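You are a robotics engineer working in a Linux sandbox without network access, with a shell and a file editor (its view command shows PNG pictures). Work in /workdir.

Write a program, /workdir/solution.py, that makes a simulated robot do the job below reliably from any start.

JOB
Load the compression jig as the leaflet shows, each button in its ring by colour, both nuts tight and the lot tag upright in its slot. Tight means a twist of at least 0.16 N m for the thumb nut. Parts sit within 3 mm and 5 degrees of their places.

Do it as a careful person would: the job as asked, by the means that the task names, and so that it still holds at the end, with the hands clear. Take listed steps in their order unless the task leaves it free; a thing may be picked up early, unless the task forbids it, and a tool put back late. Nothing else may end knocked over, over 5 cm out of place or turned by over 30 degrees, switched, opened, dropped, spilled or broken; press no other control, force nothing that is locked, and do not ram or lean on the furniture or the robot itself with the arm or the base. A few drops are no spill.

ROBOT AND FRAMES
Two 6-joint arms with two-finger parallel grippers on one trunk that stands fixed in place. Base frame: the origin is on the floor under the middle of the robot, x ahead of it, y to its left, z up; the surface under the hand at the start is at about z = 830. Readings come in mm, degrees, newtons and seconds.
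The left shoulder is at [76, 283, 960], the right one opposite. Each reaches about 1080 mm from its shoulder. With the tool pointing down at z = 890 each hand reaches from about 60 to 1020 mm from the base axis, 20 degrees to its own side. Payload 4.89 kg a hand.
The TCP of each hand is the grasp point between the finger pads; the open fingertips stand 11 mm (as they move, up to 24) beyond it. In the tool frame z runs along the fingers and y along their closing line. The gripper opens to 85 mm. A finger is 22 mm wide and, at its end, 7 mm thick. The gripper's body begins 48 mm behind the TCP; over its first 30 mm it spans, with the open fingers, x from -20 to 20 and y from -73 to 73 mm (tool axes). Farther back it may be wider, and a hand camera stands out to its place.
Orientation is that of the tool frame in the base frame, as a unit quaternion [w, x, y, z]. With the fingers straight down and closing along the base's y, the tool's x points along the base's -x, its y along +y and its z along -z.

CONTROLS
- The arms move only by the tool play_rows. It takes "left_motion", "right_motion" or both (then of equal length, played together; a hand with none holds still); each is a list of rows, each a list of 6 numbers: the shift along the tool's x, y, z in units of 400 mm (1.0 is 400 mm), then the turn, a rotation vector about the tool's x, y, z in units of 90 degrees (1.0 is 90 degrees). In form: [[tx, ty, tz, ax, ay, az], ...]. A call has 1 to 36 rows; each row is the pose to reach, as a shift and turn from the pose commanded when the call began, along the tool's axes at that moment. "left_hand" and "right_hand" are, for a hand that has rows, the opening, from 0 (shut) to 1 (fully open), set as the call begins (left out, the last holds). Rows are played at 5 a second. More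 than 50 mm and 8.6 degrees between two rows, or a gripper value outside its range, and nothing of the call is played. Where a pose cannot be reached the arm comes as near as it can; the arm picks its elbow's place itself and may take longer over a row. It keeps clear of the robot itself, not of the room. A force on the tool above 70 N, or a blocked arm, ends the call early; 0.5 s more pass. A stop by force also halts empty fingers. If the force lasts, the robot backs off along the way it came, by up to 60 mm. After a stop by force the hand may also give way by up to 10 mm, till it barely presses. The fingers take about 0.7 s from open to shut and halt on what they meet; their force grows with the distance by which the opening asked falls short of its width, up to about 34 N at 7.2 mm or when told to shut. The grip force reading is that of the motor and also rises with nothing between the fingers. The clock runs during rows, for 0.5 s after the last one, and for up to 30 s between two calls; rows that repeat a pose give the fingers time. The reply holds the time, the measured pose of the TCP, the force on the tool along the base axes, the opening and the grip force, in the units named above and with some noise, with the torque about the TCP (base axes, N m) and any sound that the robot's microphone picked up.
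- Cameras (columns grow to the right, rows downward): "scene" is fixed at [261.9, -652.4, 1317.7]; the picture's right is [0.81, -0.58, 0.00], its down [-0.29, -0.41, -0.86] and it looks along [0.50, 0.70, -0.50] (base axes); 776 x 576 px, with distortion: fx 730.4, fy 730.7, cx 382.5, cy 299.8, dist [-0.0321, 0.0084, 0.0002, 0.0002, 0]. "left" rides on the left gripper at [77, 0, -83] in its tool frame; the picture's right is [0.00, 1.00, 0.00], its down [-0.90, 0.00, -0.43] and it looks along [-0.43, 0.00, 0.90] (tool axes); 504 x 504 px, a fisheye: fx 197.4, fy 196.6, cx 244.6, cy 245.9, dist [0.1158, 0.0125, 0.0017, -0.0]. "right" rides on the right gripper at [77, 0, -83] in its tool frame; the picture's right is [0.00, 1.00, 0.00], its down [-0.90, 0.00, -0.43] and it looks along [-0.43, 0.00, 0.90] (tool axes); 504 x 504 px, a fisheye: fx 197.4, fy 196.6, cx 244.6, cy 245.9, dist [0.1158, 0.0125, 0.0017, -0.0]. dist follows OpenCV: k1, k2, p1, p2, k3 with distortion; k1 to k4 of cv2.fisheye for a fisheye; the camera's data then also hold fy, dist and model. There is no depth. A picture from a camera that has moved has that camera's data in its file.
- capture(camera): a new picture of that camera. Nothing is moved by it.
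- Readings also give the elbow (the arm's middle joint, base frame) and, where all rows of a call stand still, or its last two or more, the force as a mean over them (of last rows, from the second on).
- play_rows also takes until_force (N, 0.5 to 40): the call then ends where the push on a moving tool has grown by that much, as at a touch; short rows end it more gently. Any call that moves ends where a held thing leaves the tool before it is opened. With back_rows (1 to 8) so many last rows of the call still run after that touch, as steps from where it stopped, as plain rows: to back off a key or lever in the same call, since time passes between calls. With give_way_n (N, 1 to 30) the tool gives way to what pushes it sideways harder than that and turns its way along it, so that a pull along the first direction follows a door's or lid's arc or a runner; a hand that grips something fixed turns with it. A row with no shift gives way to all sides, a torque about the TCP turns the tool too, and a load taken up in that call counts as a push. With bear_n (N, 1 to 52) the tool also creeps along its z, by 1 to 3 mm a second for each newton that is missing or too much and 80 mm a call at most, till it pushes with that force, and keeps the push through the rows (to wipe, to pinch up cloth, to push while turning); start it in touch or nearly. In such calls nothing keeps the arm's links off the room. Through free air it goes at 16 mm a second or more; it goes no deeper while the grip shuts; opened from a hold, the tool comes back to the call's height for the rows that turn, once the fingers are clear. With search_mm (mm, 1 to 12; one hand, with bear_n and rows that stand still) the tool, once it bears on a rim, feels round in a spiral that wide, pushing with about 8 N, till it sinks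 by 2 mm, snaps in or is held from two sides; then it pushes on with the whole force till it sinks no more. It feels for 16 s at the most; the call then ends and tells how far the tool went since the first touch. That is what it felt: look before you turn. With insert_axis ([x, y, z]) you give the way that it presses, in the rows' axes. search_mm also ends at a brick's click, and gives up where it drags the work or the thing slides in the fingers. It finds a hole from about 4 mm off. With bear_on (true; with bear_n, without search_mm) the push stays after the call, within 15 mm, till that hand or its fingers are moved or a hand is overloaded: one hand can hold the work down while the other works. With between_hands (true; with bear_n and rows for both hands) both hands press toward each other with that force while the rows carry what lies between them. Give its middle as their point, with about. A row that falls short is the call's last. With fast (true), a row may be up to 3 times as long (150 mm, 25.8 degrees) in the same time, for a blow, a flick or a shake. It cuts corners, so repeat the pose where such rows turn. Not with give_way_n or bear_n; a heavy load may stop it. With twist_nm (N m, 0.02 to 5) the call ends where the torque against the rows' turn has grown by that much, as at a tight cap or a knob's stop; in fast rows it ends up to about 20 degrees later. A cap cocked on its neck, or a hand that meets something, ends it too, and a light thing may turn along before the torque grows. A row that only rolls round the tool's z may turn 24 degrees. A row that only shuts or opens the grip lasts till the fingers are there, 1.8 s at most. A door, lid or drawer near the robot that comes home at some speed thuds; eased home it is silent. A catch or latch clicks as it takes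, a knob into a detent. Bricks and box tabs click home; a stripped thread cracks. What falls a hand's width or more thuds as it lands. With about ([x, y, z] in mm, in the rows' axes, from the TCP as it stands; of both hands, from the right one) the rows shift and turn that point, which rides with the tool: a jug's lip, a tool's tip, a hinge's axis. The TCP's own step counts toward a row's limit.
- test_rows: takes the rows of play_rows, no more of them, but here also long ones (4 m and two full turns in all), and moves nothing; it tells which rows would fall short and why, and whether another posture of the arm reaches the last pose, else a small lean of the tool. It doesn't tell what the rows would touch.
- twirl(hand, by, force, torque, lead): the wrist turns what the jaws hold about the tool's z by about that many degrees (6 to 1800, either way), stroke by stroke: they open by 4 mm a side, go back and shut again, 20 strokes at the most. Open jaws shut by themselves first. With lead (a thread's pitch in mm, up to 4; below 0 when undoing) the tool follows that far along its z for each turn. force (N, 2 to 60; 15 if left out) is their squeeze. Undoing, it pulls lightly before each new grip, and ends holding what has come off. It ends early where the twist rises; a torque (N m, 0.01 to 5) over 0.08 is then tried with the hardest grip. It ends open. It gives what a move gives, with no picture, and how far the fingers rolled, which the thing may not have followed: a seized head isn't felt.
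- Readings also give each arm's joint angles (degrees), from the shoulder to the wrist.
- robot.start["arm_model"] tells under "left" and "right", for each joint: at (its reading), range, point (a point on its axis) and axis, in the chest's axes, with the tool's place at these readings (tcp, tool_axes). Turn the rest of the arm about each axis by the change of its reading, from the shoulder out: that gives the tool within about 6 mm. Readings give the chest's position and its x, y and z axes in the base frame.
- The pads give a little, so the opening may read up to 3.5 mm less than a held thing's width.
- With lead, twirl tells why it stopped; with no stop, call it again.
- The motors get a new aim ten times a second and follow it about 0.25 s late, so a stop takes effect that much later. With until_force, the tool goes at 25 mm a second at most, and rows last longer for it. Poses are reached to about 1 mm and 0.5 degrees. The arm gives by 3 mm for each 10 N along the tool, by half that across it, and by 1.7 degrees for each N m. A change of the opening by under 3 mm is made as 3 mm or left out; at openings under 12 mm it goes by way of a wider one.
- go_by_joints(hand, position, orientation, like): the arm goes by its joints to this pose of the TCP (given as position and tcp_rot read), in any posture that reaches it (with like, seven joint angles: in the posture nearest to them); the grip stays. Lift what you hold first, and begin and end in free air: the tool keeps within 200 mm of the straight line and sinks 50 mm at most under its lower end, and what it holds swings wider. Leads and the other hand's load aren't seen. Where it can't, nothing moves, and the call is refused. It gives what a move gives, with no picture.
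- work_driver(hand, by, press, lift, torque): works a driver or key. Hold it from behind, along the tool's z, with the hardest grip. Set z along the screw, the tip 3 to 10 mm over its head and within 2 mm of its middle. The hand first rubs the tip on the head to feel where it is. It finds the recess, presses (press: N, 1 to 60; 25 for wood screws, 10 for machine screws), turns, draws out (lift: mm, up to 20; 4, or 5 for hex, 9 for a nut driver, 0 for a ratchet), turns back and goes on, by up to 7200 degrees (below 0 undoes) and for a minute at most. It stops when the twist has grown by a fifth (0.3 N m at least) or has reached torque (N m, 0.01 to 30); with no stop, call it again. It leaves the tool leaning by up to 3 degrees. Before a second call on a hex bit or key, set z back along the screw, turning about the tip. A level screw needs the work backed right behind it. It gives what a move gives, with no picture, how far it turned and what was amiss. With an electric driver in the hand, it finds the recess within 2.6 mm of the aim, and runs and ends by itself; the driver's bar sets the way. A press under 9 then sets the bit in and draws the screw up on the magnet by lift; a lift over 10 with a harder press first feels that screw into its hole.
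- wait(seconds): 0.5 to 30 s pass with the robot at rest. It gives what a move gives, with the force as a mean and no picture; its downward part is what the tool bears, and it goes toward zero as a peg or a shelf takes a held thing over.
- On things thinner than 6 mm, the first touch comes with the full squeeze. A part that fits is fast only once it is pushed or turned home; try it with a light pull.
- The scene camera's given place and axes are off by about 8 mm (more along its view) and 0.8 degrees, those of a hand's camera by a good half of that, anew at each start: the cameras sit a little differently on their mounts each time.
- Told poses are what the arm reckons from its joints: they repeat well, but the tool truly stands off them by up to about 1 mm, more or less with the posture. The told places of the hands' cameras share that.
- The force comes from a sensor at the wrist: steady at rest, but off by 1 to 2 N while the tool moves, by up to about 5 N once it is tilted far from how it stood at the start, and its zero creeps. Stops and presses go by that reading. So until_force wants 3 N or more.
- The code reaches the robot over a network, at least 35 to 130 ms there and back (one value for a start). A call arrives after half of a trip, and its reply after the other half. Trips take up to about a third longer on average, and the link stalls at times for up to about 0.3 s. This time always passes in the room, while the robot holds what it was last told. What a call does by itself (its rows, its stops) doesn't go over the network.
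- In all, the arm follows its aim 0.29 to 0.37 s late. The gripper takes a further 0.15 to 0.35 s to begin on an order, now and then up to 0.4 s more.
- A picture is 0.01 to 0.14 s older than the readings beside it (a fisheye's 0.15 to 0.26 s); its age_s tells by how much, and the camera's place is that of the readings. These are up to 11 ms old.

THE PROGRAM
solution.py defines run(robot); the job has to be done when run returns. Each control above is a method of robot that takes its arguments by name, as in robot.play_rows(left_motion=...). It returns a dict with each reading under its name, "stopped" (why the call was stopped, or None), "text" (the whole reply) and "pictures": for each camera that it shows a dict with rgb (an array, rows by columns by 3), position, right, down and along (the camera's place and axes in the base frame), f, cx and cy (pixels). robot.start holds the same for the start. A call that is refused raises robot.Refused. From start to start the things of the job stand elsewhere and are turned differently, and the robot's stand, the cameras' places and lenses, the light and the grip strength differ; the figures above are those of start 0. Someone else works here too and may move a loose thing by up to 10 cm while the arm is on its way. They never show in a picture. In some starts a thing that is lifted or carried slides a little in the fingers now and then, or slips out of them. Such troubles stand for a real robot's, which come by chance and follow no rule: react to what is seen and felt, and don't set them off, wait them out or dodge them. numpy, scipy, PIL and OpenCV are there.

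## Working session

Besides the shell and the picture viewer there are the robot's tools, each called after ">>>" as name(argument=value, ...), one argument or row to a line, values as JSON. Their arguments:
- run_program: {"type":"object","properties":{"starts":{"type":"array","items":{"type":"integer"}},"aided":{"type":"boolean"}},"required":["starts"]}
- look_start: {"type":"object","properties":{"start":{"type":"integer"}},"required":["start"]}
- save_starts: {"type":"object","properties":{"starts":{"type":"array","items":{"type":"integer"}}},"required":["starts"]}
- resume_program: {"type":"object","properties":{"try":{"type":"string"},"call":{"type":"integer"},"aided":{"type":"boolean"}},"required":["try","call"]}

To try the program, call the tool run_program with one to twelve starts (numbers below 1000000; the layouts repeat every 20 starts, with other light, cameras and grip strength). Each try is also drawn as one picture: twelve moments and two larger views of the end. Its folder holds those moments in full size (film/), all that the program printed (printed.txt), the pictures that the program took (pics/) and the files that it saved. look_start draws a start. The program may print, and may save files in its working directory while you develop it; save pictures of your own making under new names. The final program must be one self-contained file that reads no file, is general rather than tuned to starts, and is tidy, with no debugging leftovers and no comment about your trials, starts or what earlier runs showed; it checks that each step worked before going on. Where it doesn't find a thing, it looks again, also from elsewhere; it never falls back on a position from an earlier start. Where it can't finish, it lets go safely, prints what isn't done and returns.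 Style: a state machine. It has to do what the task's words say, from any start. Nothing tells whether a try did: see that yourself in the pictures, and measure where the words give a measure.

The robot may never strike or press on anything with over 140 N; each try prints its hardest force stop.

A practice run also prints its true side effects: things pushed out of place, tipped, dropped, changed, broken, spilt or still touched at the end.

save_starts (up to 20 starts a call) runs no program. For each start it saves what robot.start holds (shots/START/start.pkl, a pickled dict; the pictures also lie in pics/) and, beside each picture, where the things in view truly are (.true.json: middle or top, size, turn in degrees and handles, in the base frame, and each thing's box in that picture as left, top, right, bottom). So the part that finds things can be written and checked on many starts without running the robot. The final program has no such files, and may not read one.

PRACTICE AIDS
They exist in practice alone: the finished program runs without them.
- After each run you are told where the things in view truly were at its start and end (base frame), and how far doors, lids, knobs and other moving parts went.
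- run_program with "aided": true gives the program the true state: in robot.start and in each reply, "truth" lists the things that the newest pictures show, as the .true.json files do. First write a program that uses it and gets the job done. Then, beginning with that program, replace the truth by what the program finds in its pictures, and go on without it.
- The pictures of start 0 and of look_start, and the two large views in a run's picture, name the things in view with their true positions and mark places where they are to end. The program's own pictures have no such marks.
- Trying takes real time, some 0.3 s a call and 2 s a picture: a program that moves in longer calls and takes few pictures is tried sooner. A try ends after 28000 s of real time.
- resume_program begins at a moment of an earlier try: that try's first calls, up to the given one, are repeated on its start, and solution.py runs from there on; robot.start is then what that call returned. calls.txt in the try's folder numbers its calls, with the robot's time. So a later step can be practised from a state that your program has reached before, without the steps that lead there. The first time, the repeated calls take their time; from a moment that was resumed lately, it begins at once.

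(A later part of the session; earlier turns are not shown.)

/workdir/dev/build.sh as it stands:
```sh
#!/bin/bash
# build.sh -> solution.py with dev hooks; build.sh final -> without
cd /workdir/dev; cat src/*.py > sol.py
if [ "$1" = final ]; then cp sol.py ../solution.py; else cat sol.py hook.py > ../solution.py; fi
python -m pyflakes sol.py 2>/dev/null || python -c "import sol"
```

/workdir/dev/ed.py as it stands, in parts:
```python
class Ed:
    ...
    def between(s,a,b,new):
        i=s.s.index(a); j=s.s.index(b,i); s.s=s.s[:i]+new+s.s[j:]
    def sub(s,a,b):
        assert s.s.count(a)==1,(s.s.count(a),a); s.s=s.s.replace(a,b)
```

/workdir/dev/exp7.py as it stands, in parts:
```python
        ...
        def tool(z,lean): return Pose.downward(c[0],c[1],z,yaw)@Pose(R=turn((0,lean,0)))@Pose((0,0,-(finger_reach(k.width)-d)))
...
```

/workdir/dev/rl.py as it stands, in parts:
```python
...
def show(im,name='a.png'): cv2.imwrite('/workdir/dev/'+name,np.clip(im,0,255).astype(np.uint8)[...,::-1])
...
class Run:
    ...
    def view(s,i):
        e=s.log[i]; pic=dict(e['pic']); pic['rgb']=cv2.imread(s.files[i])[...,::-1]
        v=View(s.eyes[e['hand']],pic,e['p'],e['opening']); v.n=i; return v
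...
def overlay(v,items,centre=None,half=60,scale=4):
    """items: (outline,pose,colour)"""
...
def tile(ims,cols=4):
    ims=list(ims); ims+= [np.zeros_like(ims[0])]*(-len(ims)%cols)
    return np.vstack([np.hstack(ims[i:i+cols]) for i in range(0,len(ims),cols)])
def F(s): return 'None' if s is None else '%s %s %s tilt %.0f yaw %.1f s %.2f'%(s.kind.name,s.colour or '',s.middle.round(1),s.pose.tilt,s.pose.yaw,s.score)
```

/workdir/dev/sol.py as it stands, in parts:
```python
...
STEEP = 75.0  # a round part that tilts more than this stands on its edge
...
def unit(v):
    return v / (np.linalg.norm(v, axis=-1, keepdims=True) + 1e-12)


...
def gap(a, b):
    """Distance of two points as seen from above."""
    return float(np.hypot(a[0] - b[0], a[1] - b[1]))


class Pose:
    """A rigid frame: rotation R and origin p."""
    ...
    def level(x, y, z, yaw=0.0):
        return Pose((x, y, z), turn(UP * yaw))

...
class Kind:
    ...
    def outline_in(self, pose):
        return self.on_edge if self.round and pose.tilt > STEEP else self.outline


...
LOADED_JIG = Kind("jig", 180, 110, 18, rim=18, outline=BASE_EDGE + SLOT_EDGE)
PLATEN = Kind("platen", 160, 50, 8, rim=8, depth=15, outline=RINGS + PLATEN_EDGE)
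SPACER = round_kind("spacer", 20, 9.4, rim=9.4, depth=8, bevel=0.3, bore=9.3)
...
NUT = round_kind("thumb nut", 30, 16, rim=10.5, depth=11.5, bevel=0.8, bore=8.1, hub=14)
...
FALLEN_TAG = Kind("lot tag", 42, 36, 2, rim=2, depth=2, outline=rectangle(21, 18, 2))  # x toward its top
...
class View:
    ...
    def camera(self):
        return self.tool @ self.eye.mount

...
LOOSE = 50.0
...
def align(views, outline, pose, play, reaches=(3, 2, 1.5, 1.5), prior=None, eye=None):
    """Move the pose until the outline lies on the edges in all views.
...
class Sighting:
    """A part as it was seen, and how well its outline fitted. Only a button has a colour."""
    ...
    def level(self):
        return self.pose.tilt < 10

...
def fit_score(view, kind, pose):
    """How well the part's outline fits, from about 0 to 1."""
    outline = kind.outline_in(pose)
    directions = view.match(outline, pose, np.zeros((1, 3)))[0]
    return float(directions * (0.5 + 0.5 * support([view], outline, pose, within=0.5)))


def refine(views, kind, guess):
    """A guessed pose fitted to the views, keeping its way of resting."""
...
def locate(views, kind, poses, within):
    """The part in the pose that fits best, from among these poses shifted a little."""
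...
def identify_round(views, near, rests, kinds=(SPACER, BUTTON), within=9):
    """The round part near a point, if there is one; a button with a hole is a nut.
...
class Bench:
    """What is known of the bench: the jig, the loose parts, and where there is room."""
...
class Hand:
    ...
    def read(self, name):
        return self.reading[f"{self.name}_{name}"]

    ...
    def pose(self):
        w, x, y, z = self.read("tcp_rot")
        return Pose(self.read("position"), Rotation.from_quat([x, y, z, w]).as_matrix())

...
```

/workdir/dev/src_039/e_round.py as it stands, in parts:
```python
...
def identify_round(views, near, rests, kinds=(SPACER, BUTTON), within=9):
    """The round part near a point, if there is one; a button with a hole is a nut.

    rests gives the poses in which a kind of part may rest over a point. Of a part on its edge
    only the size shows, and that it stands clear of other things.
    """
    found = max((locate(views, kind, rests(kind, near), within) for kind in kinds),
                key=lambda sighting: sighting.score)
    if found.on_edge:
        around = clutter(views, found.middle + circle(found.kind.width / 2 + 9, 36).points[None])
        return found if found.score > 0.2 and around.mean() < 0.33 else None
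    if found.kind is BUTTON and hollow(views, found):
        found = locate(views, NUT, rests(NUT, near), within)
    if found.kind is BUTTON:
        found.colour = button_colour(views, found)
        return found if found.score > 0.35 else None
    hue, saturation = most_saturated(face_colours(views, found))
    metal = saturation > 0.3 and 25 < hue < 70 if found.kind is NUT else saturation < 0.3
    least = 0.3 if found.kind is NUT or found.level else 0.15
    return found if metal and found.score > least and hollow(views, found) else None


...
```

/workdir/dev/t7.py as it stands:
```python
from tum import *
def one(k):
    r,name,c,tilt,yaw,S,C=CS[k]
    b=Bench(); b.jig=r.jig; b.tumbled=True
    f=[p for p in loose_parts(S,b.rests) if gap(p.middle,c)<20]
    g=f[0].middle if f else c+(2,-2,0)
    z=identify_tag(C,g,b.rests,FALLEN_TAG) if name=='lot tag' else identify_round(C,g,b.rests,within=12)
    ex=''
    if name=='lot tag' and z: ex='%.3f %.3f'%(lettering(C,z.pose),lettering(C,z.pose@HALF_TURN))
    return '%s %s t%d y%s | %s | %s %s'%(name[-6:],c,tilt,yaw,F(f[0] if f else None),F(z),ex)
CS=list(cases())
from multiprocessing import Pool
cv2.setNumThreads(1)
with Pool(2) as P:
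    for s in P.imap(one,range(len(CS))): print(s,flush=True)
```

```bash
cd /workdir/dev; cat > t9.py <<'E'
# close looks vs truth (all 4-view groups, i.e. doubtful or leaning ones)
from rl import *
KN={'steel spacer':'spacer','test button':'button','thumb nut':'thumb nut'}
def groups():
    for d in sorted(sum([glob.glob('/workdir/runs/%s*'%p) for p in (sys.argv[1:] or ['017','018','020','021','039'])],[])):
        r=Run(d); g=[]
        for i,e in enumerate(r.log+[None]):
            st=e and (e['state'] if isinstance(e['state'],str) else e['state'][0])
            if g and (st not in('find','close') or gap(e['p'],r.log[g[0]]['p'])>5 or len(g)==4):
                if len(g)>=3: yield d,tuple(g)
                g=[]
            if st in('find','close'): g.append(i)
def one(a):
    d,g=a; r=Run(d); V=[r.view(i) for i in g]; c=np.mean([v.tool.p for v in V],0)
    T=[t for t in r.log[g[-1]]['truth'] or [] if gap(t['centre'],c)<14]
    if T and T[0]['name'] not in KN: return None
    b=Bench(); b.jig=r.jig; b.tumbled=bool(os.environ.get('TUM'))
    b.stock=[Sighting(PLATEN,Pose.level(*t['centre'][:2],854,t['yaw']),1) for t in r.log[g[-1]]['truth'] or [] if t['name']=='platen' and t['centre'][2]<855]
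    s=identify_round(V,c,b.rests,within=12)
    if not T: return '%s %d FP %s'%(d[-11:],g[0],F(s)) if s else '%s %d TN'%(d[-11:],g[0])
    t=T[0]
    if not s: return '%s %d MISS %s %s t%d'%(d[-11:],g[0],t['name'],t['centre'],t['tilt'])
    return '%s %d %s t%d | %s t%.0f s %.2f err %.1f'%(d[-11:],g[0],t['name'][-6:],t['tilt'],s.kind.name[-6:],s.pose.tilt,s.score,gap(s.middle,t['centre']))
if __name__=='__main__':
    from multiprocessing import Pool
    cv2.setNumThreads(1)
    with Pool(2) as P:
        out=[s for s in P.map(one,list(groups()),4) if s]
    print('TN',sum(s.endswith('TN') for s in out))
    for s in out:
        if not s.endswith('TN'): print(s)
E
time python3 t9.py > t9_old.txt; cat t9_old.txt
```

```text
TN 13
017_start26 36 mb nut t44 | mb nut t46 s 0.55 err 3.0
017_start26 44 button t20 | button t18 s 0.76 err 1.3
017_start26 48 button t36 | button t33 s 0.57 err 1.2
017_start27 38 spacer t43 | spacer t38 s 0.38 err 0.7
017_start32 30 spacer t36 | spacer t35 s 0.39 err 0.6
017_start32 34 button t27 | button t24 s 0.71 err 0.9
017_start32 38 spacer t31 | spacer t30 s 0.52 err 1.8
017_start35 26 mb nut t46 | mb nut t48 s 0.37 err 2.0
018_start25 45 button t0 | button t0 s 0.51 err 0.3
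020_start47 63 mb nut t0 | mb nut t0 s 0.67 err 1.2
020_start47 67 spacer t43 | spacer t39 s 0.43 err 0.6
020_start52 31 spacer t31 | spacer t29 s 0.53 err 1.1
020_start52 58 spacer t36 | spacer t37 s 0.37 err 0.9
020_start52 81 button t27 | button t25 s 0.69 err 0.2
020_start55 61 FP spacer  [581.8  25.8 856.5] tilt 28 yaw -0.1 s 0.17
020_start55 65 FP spacer  [581.9  25.2 856.7] tilt 33 yaw 4.3 s 0.16
020_start55 69 FP spacer  [581.8  25.4 856.1] tilt 28 yaw -0.0 s 0.17
020_start55 73 FP spacer  [582.   25.6 856.3] tilt 28 yaw -0.1 s 0.19
020_start55 77 FP spacer  [581.8  25.9 856.7] tilt 28 yaw 0.1 s 0.16
020_start55 81 FP spacer  [581.9  25.9 855.8] tilt 28 yaw 0.1 s 0.18
020_start55 118 mb nut t46 | mb nut t49 s 0.45 err 1.8
020_start66 52 button t20 | button t18 s 0.76 err 0.8
020_start66 87 button t36 | button t34 s 0.56 err 0.6
020_start66 108 mb nut t44 | mb nut t46 s 0.61 err 1.8
021_start40 66 button t29 | button t26 s 0.71 err 0.9
021_start40 124 MISS thumb nut [587.0, 74.0, 845.0] t90
021_start40 149 MISS thumb nut [587.0, 74.0, 845.0] t90
021_start40 190 MISS thumb nut [587.0, 74.0, 845.0] t90
021_start41 49 button t18 | button t15 s 0.79 err 0.6
021_start44 34 button t24 | button t22 s 0.78 err 0.3
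021_start44 87 button t33 | button t30 s 0.68 err 0.3
021_start44 101 button t21 | button t20 s 0.74 err 0.2
039_start49 37 button t0 | button t0 s 0.68 err 0.4
039_start50 50 button t25 | button t22 s 0.70 err 0.5
039_start50 71 MISS steel spacer [603.0, 163.0, 840.0] t90
039_start50 81 button t28 | button t26 s 0.69 err 0.9
039_start50 90 button t25 | button t23 s 0.80 err 0.5
039_start51 48 button t0 | button t0 s 0.65 err 0.9
039_start54 37 spacer t0 | spacer t0 s 0.86 err 0.5
039_start54 97 spacer t0 | spacer t0 s 0.78 err 1.1
039_start56 42 button t26 | button t23 s 0.71 err 1.1
039_start56 68 spacer t46 | spacer t47 s 0.16 err 2.4
039_start56 113 MISS steel spacer [659.0, 223.0, 840.0] t46
039_start57 85 button t25 | button t23 s 0.77 err 0.2
039_start57 109 mb nut t43 | mb nut t46 s 0.60 err 2.1
real	0m20.822s
user	0m39.869s
sys	0m0.562s
```

```bash
cd /workdir/dev; cat ed.py; python3 - <<'E'
from ed import Ed
with Ed('e_round.py') as e: pass
E
grep -n "def refine" src/*.py; python3 - <<'E'
from ed import Ed
import glob,os
f=[os.path.basename(p) for p in glob.glob('/workdir/dev/src/*.py') if 'def refine' in open(p).read()][0]
with Ed(f) as e:
    e.between('def refine(views, kind, guess):','def locate(views','''def refine(views, kind, guess):
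    """A guessed pose fitted to the views, keeping its way of resting.

    A leaning part is judged by the two best views of its face, which only mirrors things when seen aslant.
    """
    def face_on(view):
        return unit(view.camera.p - guess.p) @ guess.R[:, 2]

    leaning = 1 < guess.tilt < STEEP
    if leaning:
        views = sorted(views, key=face_on)[-2:]
    swing = 8 if leaning or kind is FALLEN_TAG else 0.01
    play = (LOOSE, LOOSE, 0.2 + swing / 8, swing, swing, 0.01 if leaning else 10)
    pose = align(views, kind.outline_in(guess), guess, play, (2, 1.5, 1.5))
    scores = [fit_score(view, kind, pose) for view in views]
    score = (np.mean(scores) + min(scores)) / 2
    if leaning:
        score *= min(1, face_on(views[-1]) / 0.6) ** 2 * (10 < pose.tilt < 60)
    return Sighting(kind, pose, score)


''')
E
./build.sh; grep -n -A3 "return Sighting(kind, pose, score)" sol.py; python3 t9.py > t9_new.txt; cat t9_new.txt
```

```text
class Ed:
    def __init__(s,p): s.p='/workdir/dev/src/'+p; s.s=open(s.p).read()
    def __enter__(s): return s
    def __exit__(s,t,*a):
        if t is None: open(s.p,'w').write(s.s)
    def between(s,a,b,new):
        i=s.s.index(a); j=s.s.index(b,i); s.s=s.s[:i]+new+s.s[j:]
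    def sub(s,a,b):
        assert s.s.count(a)==1,(s.s.count(a),a); s.s=s.s.replace(a,b)
src/e_round.py:35:def refine(views, kind, guess):
657:    return Sighting(kind, pose, score)
658-
659-
660-def locate(views, kind, poses, within):
TN 16
017_start26 36 mb nut t44 | mb nut t38 s 0.66 err 3.2
017_start26 44 button t20 | button t17 s 0.76 err 1.2
017_start26 48 button t36 | button t29 s 0.58 err 0.6
017_start27 38 spacer t43 | spacer t38 s 0.54 err 0.6
017_start32 30 spacer t36 | spacer t31 s 0.55 err 0.6
017_start32 34 button t27 | button t26 s 0.71 err 1.0
017_start32 38 spacer t31 | spacer t30 s 0.58 err 1.5
017_start35 26 mb nut t46 | mb nut t49 s 0.63 err 1.9
018_start25 45 button t0 | button t11 s 0.71 err 1.2
020_start47 63 mb nut t0 | mb nut t0 s 0.67 err 1.2
020_start47 67 spacer t43 | spacer t39 s 0.56 err 0.6
020_start52 31 spacer t31 | spacer t27 s 0.62 err 0.9
020_start52 58 spacer t36 | spacer t34 s 0.46 err 0.4
020_start52 81 button t27 | button t26 s 0.69 err 0.1
020_start55 61 FP spacer  [581.9  26.2 855.9] tilt 30 yaw -3.2 s 0.16
020_start55 69 FP spacer  [581.5  25.3 855.7] tilt 30 yaw 0.1 s 0.16
020_start55 73 FP spacer  [581.2  25.6 856.6] tilt 37 yaw -0.1 s 0.18
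020_start55 118 mb nut t46 | mb nut t50 s 0.61 err 1.7
020_start66 52 button t20 | button t19 s 0.75 err 0.9
020_start66 87 button t36 | button t34 s 0.54 err 0.5
020_start66 108 mb nut t44 | mb nut t47 s 0.66 err 1.8
021_start40 66 button t29 | button t25 s 0.72 err 0.7
021_start40 124 MISS thumb nut [587.0, 74.0, 845.0] t90
021_start40 149 MISS thumb nut [587.0, 74.0, 845.0] t90
021_start40 190 MISS thumb nut [587.0, 74.0, 845.0] t90
021_start41 49 button t18 | button t20 s 0.78 err 0.8
021_start44 34 button t24 | button t22 s 0.80 err 0.2
021_start44 87 button t33 | button t27 s 0.65 err 0.5
021_start44 101 button t21 | button t20 s 0.76 err 0.1
039_start49 37 button t0 | button t0 s 0.68 err 0.4
039_start50 50 button t25 | button t21 s 0.71 err 0.8
039_start50 71 MISS steel spacer [603.0, 163.0, 840.0] t90
039_start50 81 button t28 | button t22 s 0.69 err 0.9
039_start50 90 button t25 | button t22 s 0.82 err 0.5
039_start51 48 button t0 | button t0 s 0.65 err 0.9
039_start54 37 spacer t0 | spacer t0 s 0.86 err 0.5
039_start54 97 spacer t0 | spacer t0 s 0.78 err 1.1
039_start56 42 button t26 | button t22 s 0.72 err 1.2
039_start56 68 spacer t46 | spacer t48 s 0.36 err 2.1
039_start56 113 spacer t46 | spacer t52 s 0.42 err 2.2
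039_start57 85 button t25 | button t21 s 0.82 err 0.5
039_start57 109 mb nut t43 | mb nut t45 s 0.64 err 1.9
```

```bash
cd /workdir/dev; python3 - <<'E'
from ed import Ed
with Ed('e_round.py') as e:
    e.sub("A leaning part is judged by the two best views of its face, which only mirrors things when seen aslant.","A leaning metal part is judged by the two best views of its face, which is a mirror when seen aslant.")
    e.sub("    if leaning:\n        views = sorted","    if leaning and kind.bore:\n        views = sorted")
    e.sub("face_on(views[-1]) / 0.6) ** 2 * (10 < pose.tilt < 60)","max(map(face_on, views)) / 0.6) ** 2 * (13 < pose.tilt < 60)")
E
./build.sh; python3 t9.py | grep -v "button t[0-9]* | button" ; time python3 u2.py 039 017
```

```text
TN 13
017_start26 36 mb nut t44 | mb nut t38 s 0.66 err 3.2
017_start27 38 spacer t43 | spacer t38 s 0.54 err 0.6
017_start32 30 spacer t36 | spacer t31 s 0.55 err 0.6
017_start32 38 spacer t31 | spacer t30 s 0.58 err 1.5
017_start35 26 mb nut t46 | mb nut t49 s 0.63 err 1.9
020_start47 63 mb nut t0 | mb nut t0 s 0.67 err 1.2
020_start47 67 spacer t43 | spacer t39 s 0.56 err 0.6
020_start52 31 spacer t31 | spacer t27 s 0.62 err 0.9
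020_start52 58 spacer t36 | spacer t34 s 0.46 err 0.4
020_start52 65 FP spacer  [690.  -52.2 857.7] tilt 44 yaw 0.0 s 0.15
020_start55 61 FP spacer  [581.9  26.2 855.9] tilt 30 yaw -3.2 s 0.16
020_start55 69 FP spacer  [581.5  25.3 855.7] tilt 30 yaw 0.1 s 0.16
020_start55 73 FP spacer  [581.2  25.6 856.6] tilt 37 yaw -0.1 s 0.18
020_start55 77 FP spacer  [581.5  25.3 857. ] tilt 44 yaw -0.0 s 0.15
020_start55 81 FP spacer  [581.8  24.5 857.7] tilt 39 yaw 5.3 s 0.18
020_start55 118 mb nut t46 | mb nut t50 s 0.61 err 1.7
020_start66 108 mb nut t44 | mb nut t47 s 0.66 err 1.8
021_start40 124 MISS thumb nut [587.0, 74.0, 845.0] t90
021_start40 149 MISS thumb nut [587.0, 74.0, 845.0] t90
021_start40 190 MISS thumb nut [587.0, 74.0, 845.0] t90
039_start50 71 MISS steel spacer [603.0, 163.0, 840.0] t90
039_start54 37 spacer t0 | spacer t0 s 0.86 err 0.5
039_start54 97 spacer t0 | spacer t0 s 0.78 err 1.1
039_start56 68 spacer t46 | spacer t48 s 0.36 err 2.1
039_start56 113 spacer t46 | spacer t52 s 0.42 err 2.2
039_start57 109 mb nut t43 | mb nut t45 s 0.64 err 1.9
039_start49 cpu 47 low [(0.45, 'but', 0), (0.59, 'but', 0), (0.59, 'lot', 0)] bgprwy
     FP spacer  [692.5 -54.5 864.2] tilt 56 yaw 3.3 s 0.17
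039_start50 cpu 77 low [(0.47, 'lot', 0), (0.59, 'thu', 0), (0.69, 'but', 25)] bgprwy
     WRONG steel spacer t0 as spacer  [624.1 103.6 834.1] tilt 17 yaw 1.1 s 0.83
     FP spacer  [814.5 -51.5 845. ] tilt 40 yaw 5.4 s 0.30
     FP spacer  [734.7 175.8 854.3] tilt 29 yaw -5.1 s 0.17
     FP spacer  [422.8 -89.2 837.9] tilt 26 yaw -0.2 s 0.16
039_start51 cpu 68 low [(0.54, 'lot', 0), (0.56, 'spa', 0), (0.62, 'spa', 0)] bgprwy
     FP spacer  [ 882.  -265.7  838.8] tilt 43 yaw 12.0 s 0.26
     FP spacer  [943.1 -50.7 840.7] tilt 42 yaw 10.8 s 0.21
     FP spacer  [701.6 118.6 856.1] tilt 50 yaw -3.0 s 0.20
     FP spacer  [674.1 120.6 854. ] tilt 24 yaw 0.9 s 0.18
     FP spacer  [ 648.4 -125.1  842.8] tilt 57 yaw -10.2 s 0.17
     FP spacer  [ 566.3 -125.2  836.8] tilt 38 yaw 2.1 s 0.16
039_start54 cpu 80 low [(0.52, 'spa', 0), (0.56, 'lot', 0), (0.7, 'but', 0)] bgprwy
     WRONG steel spacer t0 as spacer  [872.8  18.8 836.8] tilt 40 yaw -1.8 s 0.71
     MISS steel spacer [548.0, 79.0, 835.0] t0
     FP spacer  [732.1  50.5 857.5] tilt 53 yaw -0.1 s 0.18
     FP spacer  [ 762.  -169.6  841.7] tilt 56 yaw 4.8 s 0.16
     FP spacer  [ 842.3 -207.3  862.8] tilt 32 yaw 0.9 s 0.16
     FP spacer  [731.8  75.2 857.8] tilt 55 yaw -0.0 s 0.16
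039_start56 cpu 43 low [(0.34, 'spa', 40), (0.6, 'lot', 0), (0.61, 'but', 0)] bgprwy
039_start57 cpu 50 low [(0.53, 'thu', 44), (0.55, 'but', 0), (0.56, 'lot', 0)] bgprwy
     FP spacer  [741.3 107.9 857.7] tilt 49 yaw 2.3 s 0.21
     FP spacer  [ 550.3 -236.4  862.8] tilt 52 yaw 15.2 s 0.18
017_start26 cpu 77 low [(0.56, 'thu', 44), (0.57, 'but', 36), (0.61, 'lot', 0)] bgprwy
     FP spacer  [838.7 -53.2 843.6] tilt 55 yaw 11.9 s 0.22
     FP spacer  [746.6 -59.7 844.3] tilt 56 yaw -6.0 s 0.22
     FP spacer  [700.8 -84.5 838.1] tilt 22 yaw -3.5 s 0.19
     FP spacer  [732.  176.4 855.6] tilt 34 yaw 4.9 s 0.16
017_start27 cpu 74 low [(0.31, 'spa', 43), (0.65, 'lot', 0), (0.69, 'but', 0)] bgprwy
     WRONG steel spacer t43 as spacer  [690.9 295.5 839.8] tilt 55 yaw 0.2 s 0.31
     FP spacer  [1136.3 -281.5  839.6] tilt 20 yaw -1.7 s 0.26
017_start32 cpu 51 low [(0.42, 'spa', 36), (0.47, 'but', 0), (0.54, 'spa', 31)] bgprwy
     FP spacer  [ 641.7 -165.   867.6] tilt 31 yaw -8.6 s 0.17
017_start35 cpu 53 low [(0.53, 'spa', 0), (0.54, 'thu', 46), (0.57, 'thu', 0)] bgprwy
     FP spacer  [581.6  -5.  857. ] tilt 24 yaw 7.6 s 0.25
     FP spacer  [ 728.5 -223.2  840. ] tilt 22 yaw -0.6 s 0.21
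     FP spacer  [ 631.6 -112.6  858.8] tilt 58 yaw 14.4 s 0.20
     FP spacer  [630.9  20.9 860.4] tilt 57 yaw 1.7 s 0.20
     FP spacer  [583.   24.7 855. ] tilt 30 yaw -0.1 s 0.17
     FP spacer  [ 645.  -230.6  867.1] tilt 41 yaw 11.3 s 0.16
real	5m41.195s
user	10m19.495s
sys	0m2.639s
```

```bash
cd /workdir/dev; python3 - <<'E'
from ed import Ed
with Ed('e_round.py') as e:
    e.sub("least = 0.3 if found.kind is NUT or found.level else 0.15","least = 0.3 if found.kind is NUT or found.level else 0.19")
E
./build.sh; time python3 t7.py | cut -c1-200
```

```text
mb nut [ 460. -256.  845.] t90 y-26.0 | button  [ 460.  -253.7  844.4] tilt 90 yaw 63.2 s 0.34 | button  [ 460.3 -253.2  844.8] tilt 90 yaw 61.7 s 0.29 
mb nut [ 691. -434.  845.] t90 y-73.0 | button  [ 693.2 -432.5  844.3] tilt 90 yaw 14.1 s 0.30 | button  [ 693.1 -433.4  844.4] tilt 90 yaw 13.8 s 0.33 
button [742. 135. 852.] t90 y158.0 | button  [742.3 135.3 852.4] tilt 90 yaw 67.2 s 0.53 | button  [742.4 134.9 852.2] tilt 90 yaw 67.1 s 0.48 
ot tag [ 677. -334.  839.] t90 y-106.0 | lot tag  [ 676.4 -333.8  839.9] tilt 6 yaw 164.9 s 0.64 | lot tag  [ 676.8 -333.9  839.2] tilt 3 yaw 164.3 s 0.65 0.621 0.461
mb nut [ 691. -435.  838.] t180 y2.0 | thumb nut  [ 690.2 -434.3  835.2] tilt 0 yaw 2.5 s 0.56 | thumb nut  [ 691.2 -435.7  839.3] tilt 18 yaw -0.9 s 0.63 
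spacer [477. 330. 840.] t90 y83.0 | spacer  [476.5 329.6 839.7] tilt 90 yaw 172.3 s 0.25 | spacer  [476.6 329.9 839.8] tilt 90 yaw -6.7 s 0.32 
spacer [534. 208. 840.] t90 y104.0 | spacer  [533.5 207.9 839.9] tilt 90 yaw 13.9 s 0.29 | spacer  [533.3 207.8 839.8] tilt 90 yaw 12.8 s 0.32 
mb nut [ 535. -213.  845.] t90 y96.0 | None | button  [ 538.3 -212.8  844.5] tilt 90 yaw 2.7 s 0.27 
mb nut [ 716. -304.  853.] t90 y-110.0 | button yellow [ 721.5 -306.3  850.6] tilt 56 yaw -12.1 s 0.36 | button  [ 718.4 -305.6  852.4] tilt 90 yaw 164.2 s 0.23 
ot tag [ 970. -354.  831.] t90 y63.0 | lot tag  [ 969.  -354.3  832.1] tilt 1 yaw 153.2 s 0.71 | lot tag  [ 969.6 -354.1  831.1] tilt 1 yaw 153.3 s 0.67 0.544 0.360
mb nut [ 716. -304.  846.] t180 y-95.0 | thumb nut  [ 716.1 -304.   843. ] tilt 0 yaw 2.8 s 0.63 | thumb nut  [ 717.5 -306.1  845.6] tilt 27 yaw 1.5 s 0.60 
mb nut [ 553. -209.  844.] t90 y-79.0 | button  [ 555.8 -208.3  844.5] tilt 90 yaw 10.5 s 0.37 | button  [ 555.6 -208.4  844.3] tilt 90 yaw 11.0 s 0.30 
spacer [571. 196. 840.] t90 y113.0 | spacer  [571.1 196.2 840. ] tilt 90 yaw 25.1 s 0.31 | spacer  [571.2 196.2 839.8] tilt 90 yaw 23.1 s 0.26 
spacer [576. 253. 840.] t90 y109.0 | spacer  [576.  252.7 839.8] tilt 90 yaw 19.3 s 0.28 | spacer  [575.8 252.8 839.8] tilt 90 yaw 18.9 s 0.30 
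button [612. 389. 844.] t90 y86.0 | button  [611.8 388.4 844.7] tilt 90 yaw 175.6 s 0.52 | button  [612.  389.  844.6] tilt 90 yaw -4.3 s 0.52 
mb nut [ 614. -293.  845.] t90 y-105.0 | button  [ 617.8 -293.9  844.4] tilt 90 yaw 165.7 s 0.28 | button  [ 617.3 -294.6  844.4] tilt 90 yaw 164.1 s 0.27 
spacer [651. 217. 848.] t90 y-125.0 | spacer  [651.4 217.1 848. ] tilt 90 yaw 143.9 s 0.27 | spacer  [651.4 217.1 847.8] tilt 90 yaw 143.8 s 0.26 
spacer [676. 436. 840.] t90 y-66.0 | spacer  [675.7 436.3 840. ] tilt 90 yaw 27.4 s 0.28 | spacer  [676.  435.6 839.9] tilt 90 yaw 22.1 s 0.31 
button [708. 316. 852.] t90 y-59.0 | button  [707.8 316.4 852.7] tilt 90 yaw 30.6 s 0.40 | button  [707.8 316.4 852.5] tilt 90 yaw 30.4 s 0.44 
button [722. 200. 852.] t90 y130.0 | None | button  [721.4 200.1 852.4] tilt 90 yaw 40.5 s 0.50 
ot tag [ 754. -288.  839.] t90 y1.0 | lot tag  [ 753.6 -287.3  839. ] tilt 4 yaw -88.2 s 0.69 | lot tag  [ 753.7 -287.6  839.4] tilt 1 yaw -88.7 s 0.62 0.580 0.441
mb nut [ 615. -293.  838.] t180 y-128.0 | thumb nut  [ 614.8 -292.4  835.1] tilt 0 yaw -0.0 s 0.66 | thumb nut  [ 614.7 -292.4  835.1] tilt 0 yaw 0.0 s 0.59 
real	3m45.512s
user	7m2.740s
sys	0m1.724s
```

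```bash
cd /workdir; grep -n "platen at +0 mm, 12" runs/039_start57/trace.txt | head -30; awk '/== FIND \[platen at \+0 mm, 12/{f=1} f{print} /== NEXT \[platen at \+0 mm, 12/{exit}' runs/039_start57/trace.txt | cut -c1-170 | head -90
```

```text
220:== FIND [platen at +0 mm, 12 mm over the base] view 58 cpu 72
225:== PICK [platen at +0 mm, 12 mm over the base] view 60 cpu 72
231:== CARRY [platen at +0 mm, 12 mm over the base] view 60 cpu 72
240:== RECOVER [platen at +0 mm, 12 mm over the base] view 63 cpu 80
242:== CARRY [platen at +0 mm, 12 mm over the base] view 63 cpu 80
251:== RECOVER [platen at +0 mm, 12 mm over the base] view 66 cpu 88
253:== SET_ASIDE [platen at +0 mm, 12 mm over the base] view 66 cpu 88
258:== FIND [platen at +0 mm, 12 mm over the base] view 66 cpu 88
262:== PICK [platen at +0 mm, 12 mm over the base] view 68 cpu 88
268:== CARRY [platen at +0 mm, 12 mm over the base] view 68 cpu 88
277:== RECOVER [platen at +0 mm, 12 mm over the base] view 71 cpu 97
279:== CARRY [platen at +0 mm, 12 mm over the base] view 71 cpu 97
284:== FIT [platen at +0 mm, 12 mm over the base] view 72 cpu 97
289:== CHECK [platen at +0 mm, 12 mm over the base] view 72 cpu 97
294:== NEXT [platen at +0 mm, 12 mm over the base] view 74 cpu 97
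== FIND [platen at +0 mm, 12 mm over the base] view 58 cpu 72
   169 play_ l [ 429.2  400.3 1079.3] w 84.8 F [0.2 0.5 0.3]   
   170 play_ r [ 660.2 -208.   965.3] w 85.2 F [-1.  -0.2  0. ]   
   172 play_ r [ 660.2 -207.7  966.1] w 85.2 F [-0.7  0.3  0.8]   
  part platen  [ 660.2 -207.6  850.3] tilt 1 yaw 66.0 s 0.96
== PICK [platen at +0 mm, 12 mm over the base] view 60 cpu 72
   174 play_ r [ 660.2 -207.6  966.1] w 64.3 F [-0.7 -0.1  0.7]   
   175 play_ r [ 660.5 -207.2  860.3] w 64.3 F [-0.6 -0.6  0.4] {'until_force': 4.0}  
   176 play_ r [ 660.6 -207.2  860.4] w 50.0 F [-1.3 -0.8  3.1]   
   177 play_ r [ 660.  -207.3  930. ] w 50.0 F [-0.2 -0.4 -5. ]   
  held [0.5 0.  6. ] tilt 0.7
== CARRY [platen at +0 mm, 12 mm over the base] view 60 cpu 72
   178 play_ r [689.2  70.8 931.5] w 50.0 F [-0.5 -0.6 -4.3]   
    locate_held -> platen  [689.4  70.9 921.5] tilt 0 yaw -8.0 s 0.54
    jig False 0.00 [688.2  70.3] 171.93 truth [([689.0, 71.0, 921.0], 1)]
   180 play_ r [689.3  70.7 965.8] w 50.0 F [-0.3  0.4 -5.2]   
   181 play_ r [ 688.1   70.4 1040.7] w 50.0 F [-0.6 -0.3 -5.5]   
   183 play_ r [ 688.5   70.2 1039.7] w 50.0 F [-0.3 -0.3 -3.8]   
!! SETBACK the jig is not to be seen
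  held [-0.2  0.2  6. ] tilt 0.4
== RECOVER [platen at +0 mm, 12 mm over the base] view 63 cpu 80
   185 play_ r [ 688.5   70.2 1039.7] w 50.0 F [-0.3 -0.3 -3.9]   
== CARRY [platen at +0 mm, 12 mm over the base] view 63 cpu 80
   186 play_ r [688.   70.7 930.8] w 50.0 F [-0.5  0.7 -4. ]   
    locate_held -> platen  [688.3  70.9 920.8] tilt 0 yaw -8.0 s 0.55
    jig False 0.00 [688.2  70.3] 171.93 truth [([688.0, 71.0, 920.0], 0)]
   188 play_ r [688.1  70.4 965.9] w 50.0 F [-0.5 -0.4 -5.1]   
   189 play_ r [ 688.2   70.5 1040.6] w 50.0 F [-0.3  0.  -4.8]   
   191 play_ r [ 688.    70.8 1039.9] w 50.0 F [-0.5  0.5 -4. ]   
!! SETBACK the jig is not to be seen
  held [-0.1  0.2  6. ] tilt 0.4
== RECOVER [platen at +0 mm, 12 mm over the base] view 66 cpu 88
   193 play_ r [ 688.    70.9 1039.9] w 50.0 F [-0.4  0.7 -3.8]   
== SET_ASIDE [platen at +0 mm, 12 mm over the base] view 66 cpu 88
   194 play_ r [ 661.5 -208.1  929.3] w 50.0 F [-0.5  0.2 -4.6]   
   195 play_ r [ 660.9 -208.1  863.2] w 50.0 F [-0.7 -0.2 -3.3] {'until_force': 4.0}  TOUCH
   196 play_ r [ 660.3 -207.2  863.3] w 61.2 F [-0.9  0.4  1.2]   
   197 play_ r [ 660.4 -208.   966.4] w 61.2 F [-0.7  0.5 -0.2]   
== FIND [platen at +0 mm, 12 mm over the base] view 66 cpu 88
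   198 play_ r [ 660.3 -207.9  966.3] w 85.2 F [-0.1  0.2  0.7]   
   200 play_ r [ 660.8 -207.5  965.3] w 85.2 F [-0.9  0.6 -0.1]   
  part platen  [ 660.5 -208.1  850.2] tilt 1 yaw 66.6 s 0.96
== PICK [platen at +0 mm, 12 mm over the base] view 68 cpu 88
   202 play_ r [ 660.3 -207.4  965.7] w 64.3 F [-0.7  0.3  0.4]   
   203 play_ r [ 660.2 -208.1  860. ] w 64.3 F [-0.5  0.6  0.8] {'until_force': 4.0}  
   204 play_ r [ 660.3 -208.1  860.3] w 50.0 F [0.4 0.7 1.1]   
   205 play_ r [ 660.2 -209.3  930.5] w 50.0 F [ 0.   0.4 -4.5]   
  held [-0.1  0.   5.8] tilt 0.8
== CARRY [platen at +0 mm, 12 mm over the base] view 68 cpu 88
   206 play_ r [687.   71.5 931. ] w 50.0 F [-0.9 -0.1 -4.6]   
    locate_held -> platen  [687.5  71.6 921. ] tilt 0 yaw -7.6 s 0.55
    jig False 0.00 [688.2  70.3] 171.93 truth [([687.0, 71.0, 921.0], 1)]
   208 play_ r [687.   70.9 966.4] w 50.0 F [-0.5  0.  -4. ]   
   209 play_ r [ 687.6   71.3 1039.8] w 50.0 F [ 0.4  0.9 -5.1]   
   211 play_ r [ 688.5   70.4 1040.4] w 50.0 F [-0.4  0.4 -4.3]   
!! SETBACK the jig is not to be seen
  held [-0.5  0.2  6. ] tilt 0.1
== RECOVER [platen at +0 mm, 12 mm over the base] view 71 cpu 97
   213 play_ r [ 688.5   70.3 1040.4] w 50.0 F [-0.4  0.4 -4.2]   
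== CARRY [platen at +0 mm, 12 mm over the base] view 71 cpu 97
   214 play_ r [687.7  70.  930.5] w 50.0 F [ 0.1  0.4 -3.9]   
    locate_held -> platen  [688.1  70.1 920.5] tilt 0 yaw -7.7 s 0.54
    jig True 1.00 [688.2  70.3] 171.93 truth [([688.0, 70.0, 920.0], 0)]
  held [-0.5  0.2  6. ] tilt 0.0
== FIT [platen at +0 mm, 12 mm over the base] view 72 cpu 97
   216 play_ r [687.7  70.  930.9] w 50.0 F [ 0.1  0.2 -4. ]   
   217 play_ r [687.3  69.6 875.2] w 50.0 F [ 0.3 -0.3 -4.4] {'until_force': 4.0}  TOUCH
   218 play_ r [687.3  69.6 875.2] w 61.2 F [-0.9 -0.4  0.3]   
   219 play_ r [687.9  70.4 966.1] w 61.2 F [-0.4 -0.4  0. ]   
== CHECK [platen at +0 mm, 12 mm over the base] view 72 cpu 97
   220 play_ r [687.7  70.3 966.2] w 85.2 F [-0.4 -0.2  0.3]   
   222 play_ r [688.5  70.2 966.1] w 85.2 F [-0.3 -0.9  0.6]   
    jig True 0.96 [688.2  69.9] 171.97 truth []
    locate_seated -> platen  [687.6  69.8 864.6] tilt 0 yaw 171.9 s 0.44
== NEXT [platen at +0 mm, 12 mm over the base] view 74 cpu 97
```

```bash
cd /workdir/dev; python3 - <<'E'
from ed import Ed
with Ed('e_round.py') as e:
    e.sub("A leaning metal part is judged by the two best views of its face, which is a mirror when seen aslant.","A leaning spacer is judged by the two best views of its face, which is a mirror when seen aslant.")
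    e.sub("if leaning and kind.bore:","if leaning and kind is SPACER:")
E
./build.sh; cat > t8.py <<'E'
from rl import *
R=Run('039_start57')
ims=[]
for i in (60,61,62,71):
    v=R.view(i)
    ims.append(overlay(v,[(LOADED_JIG.outline,R.jig,(0,255,0))],None,252,1.2))
show(tile(ims,2))
E
python3 t8.py
```

```text
(no output)
```

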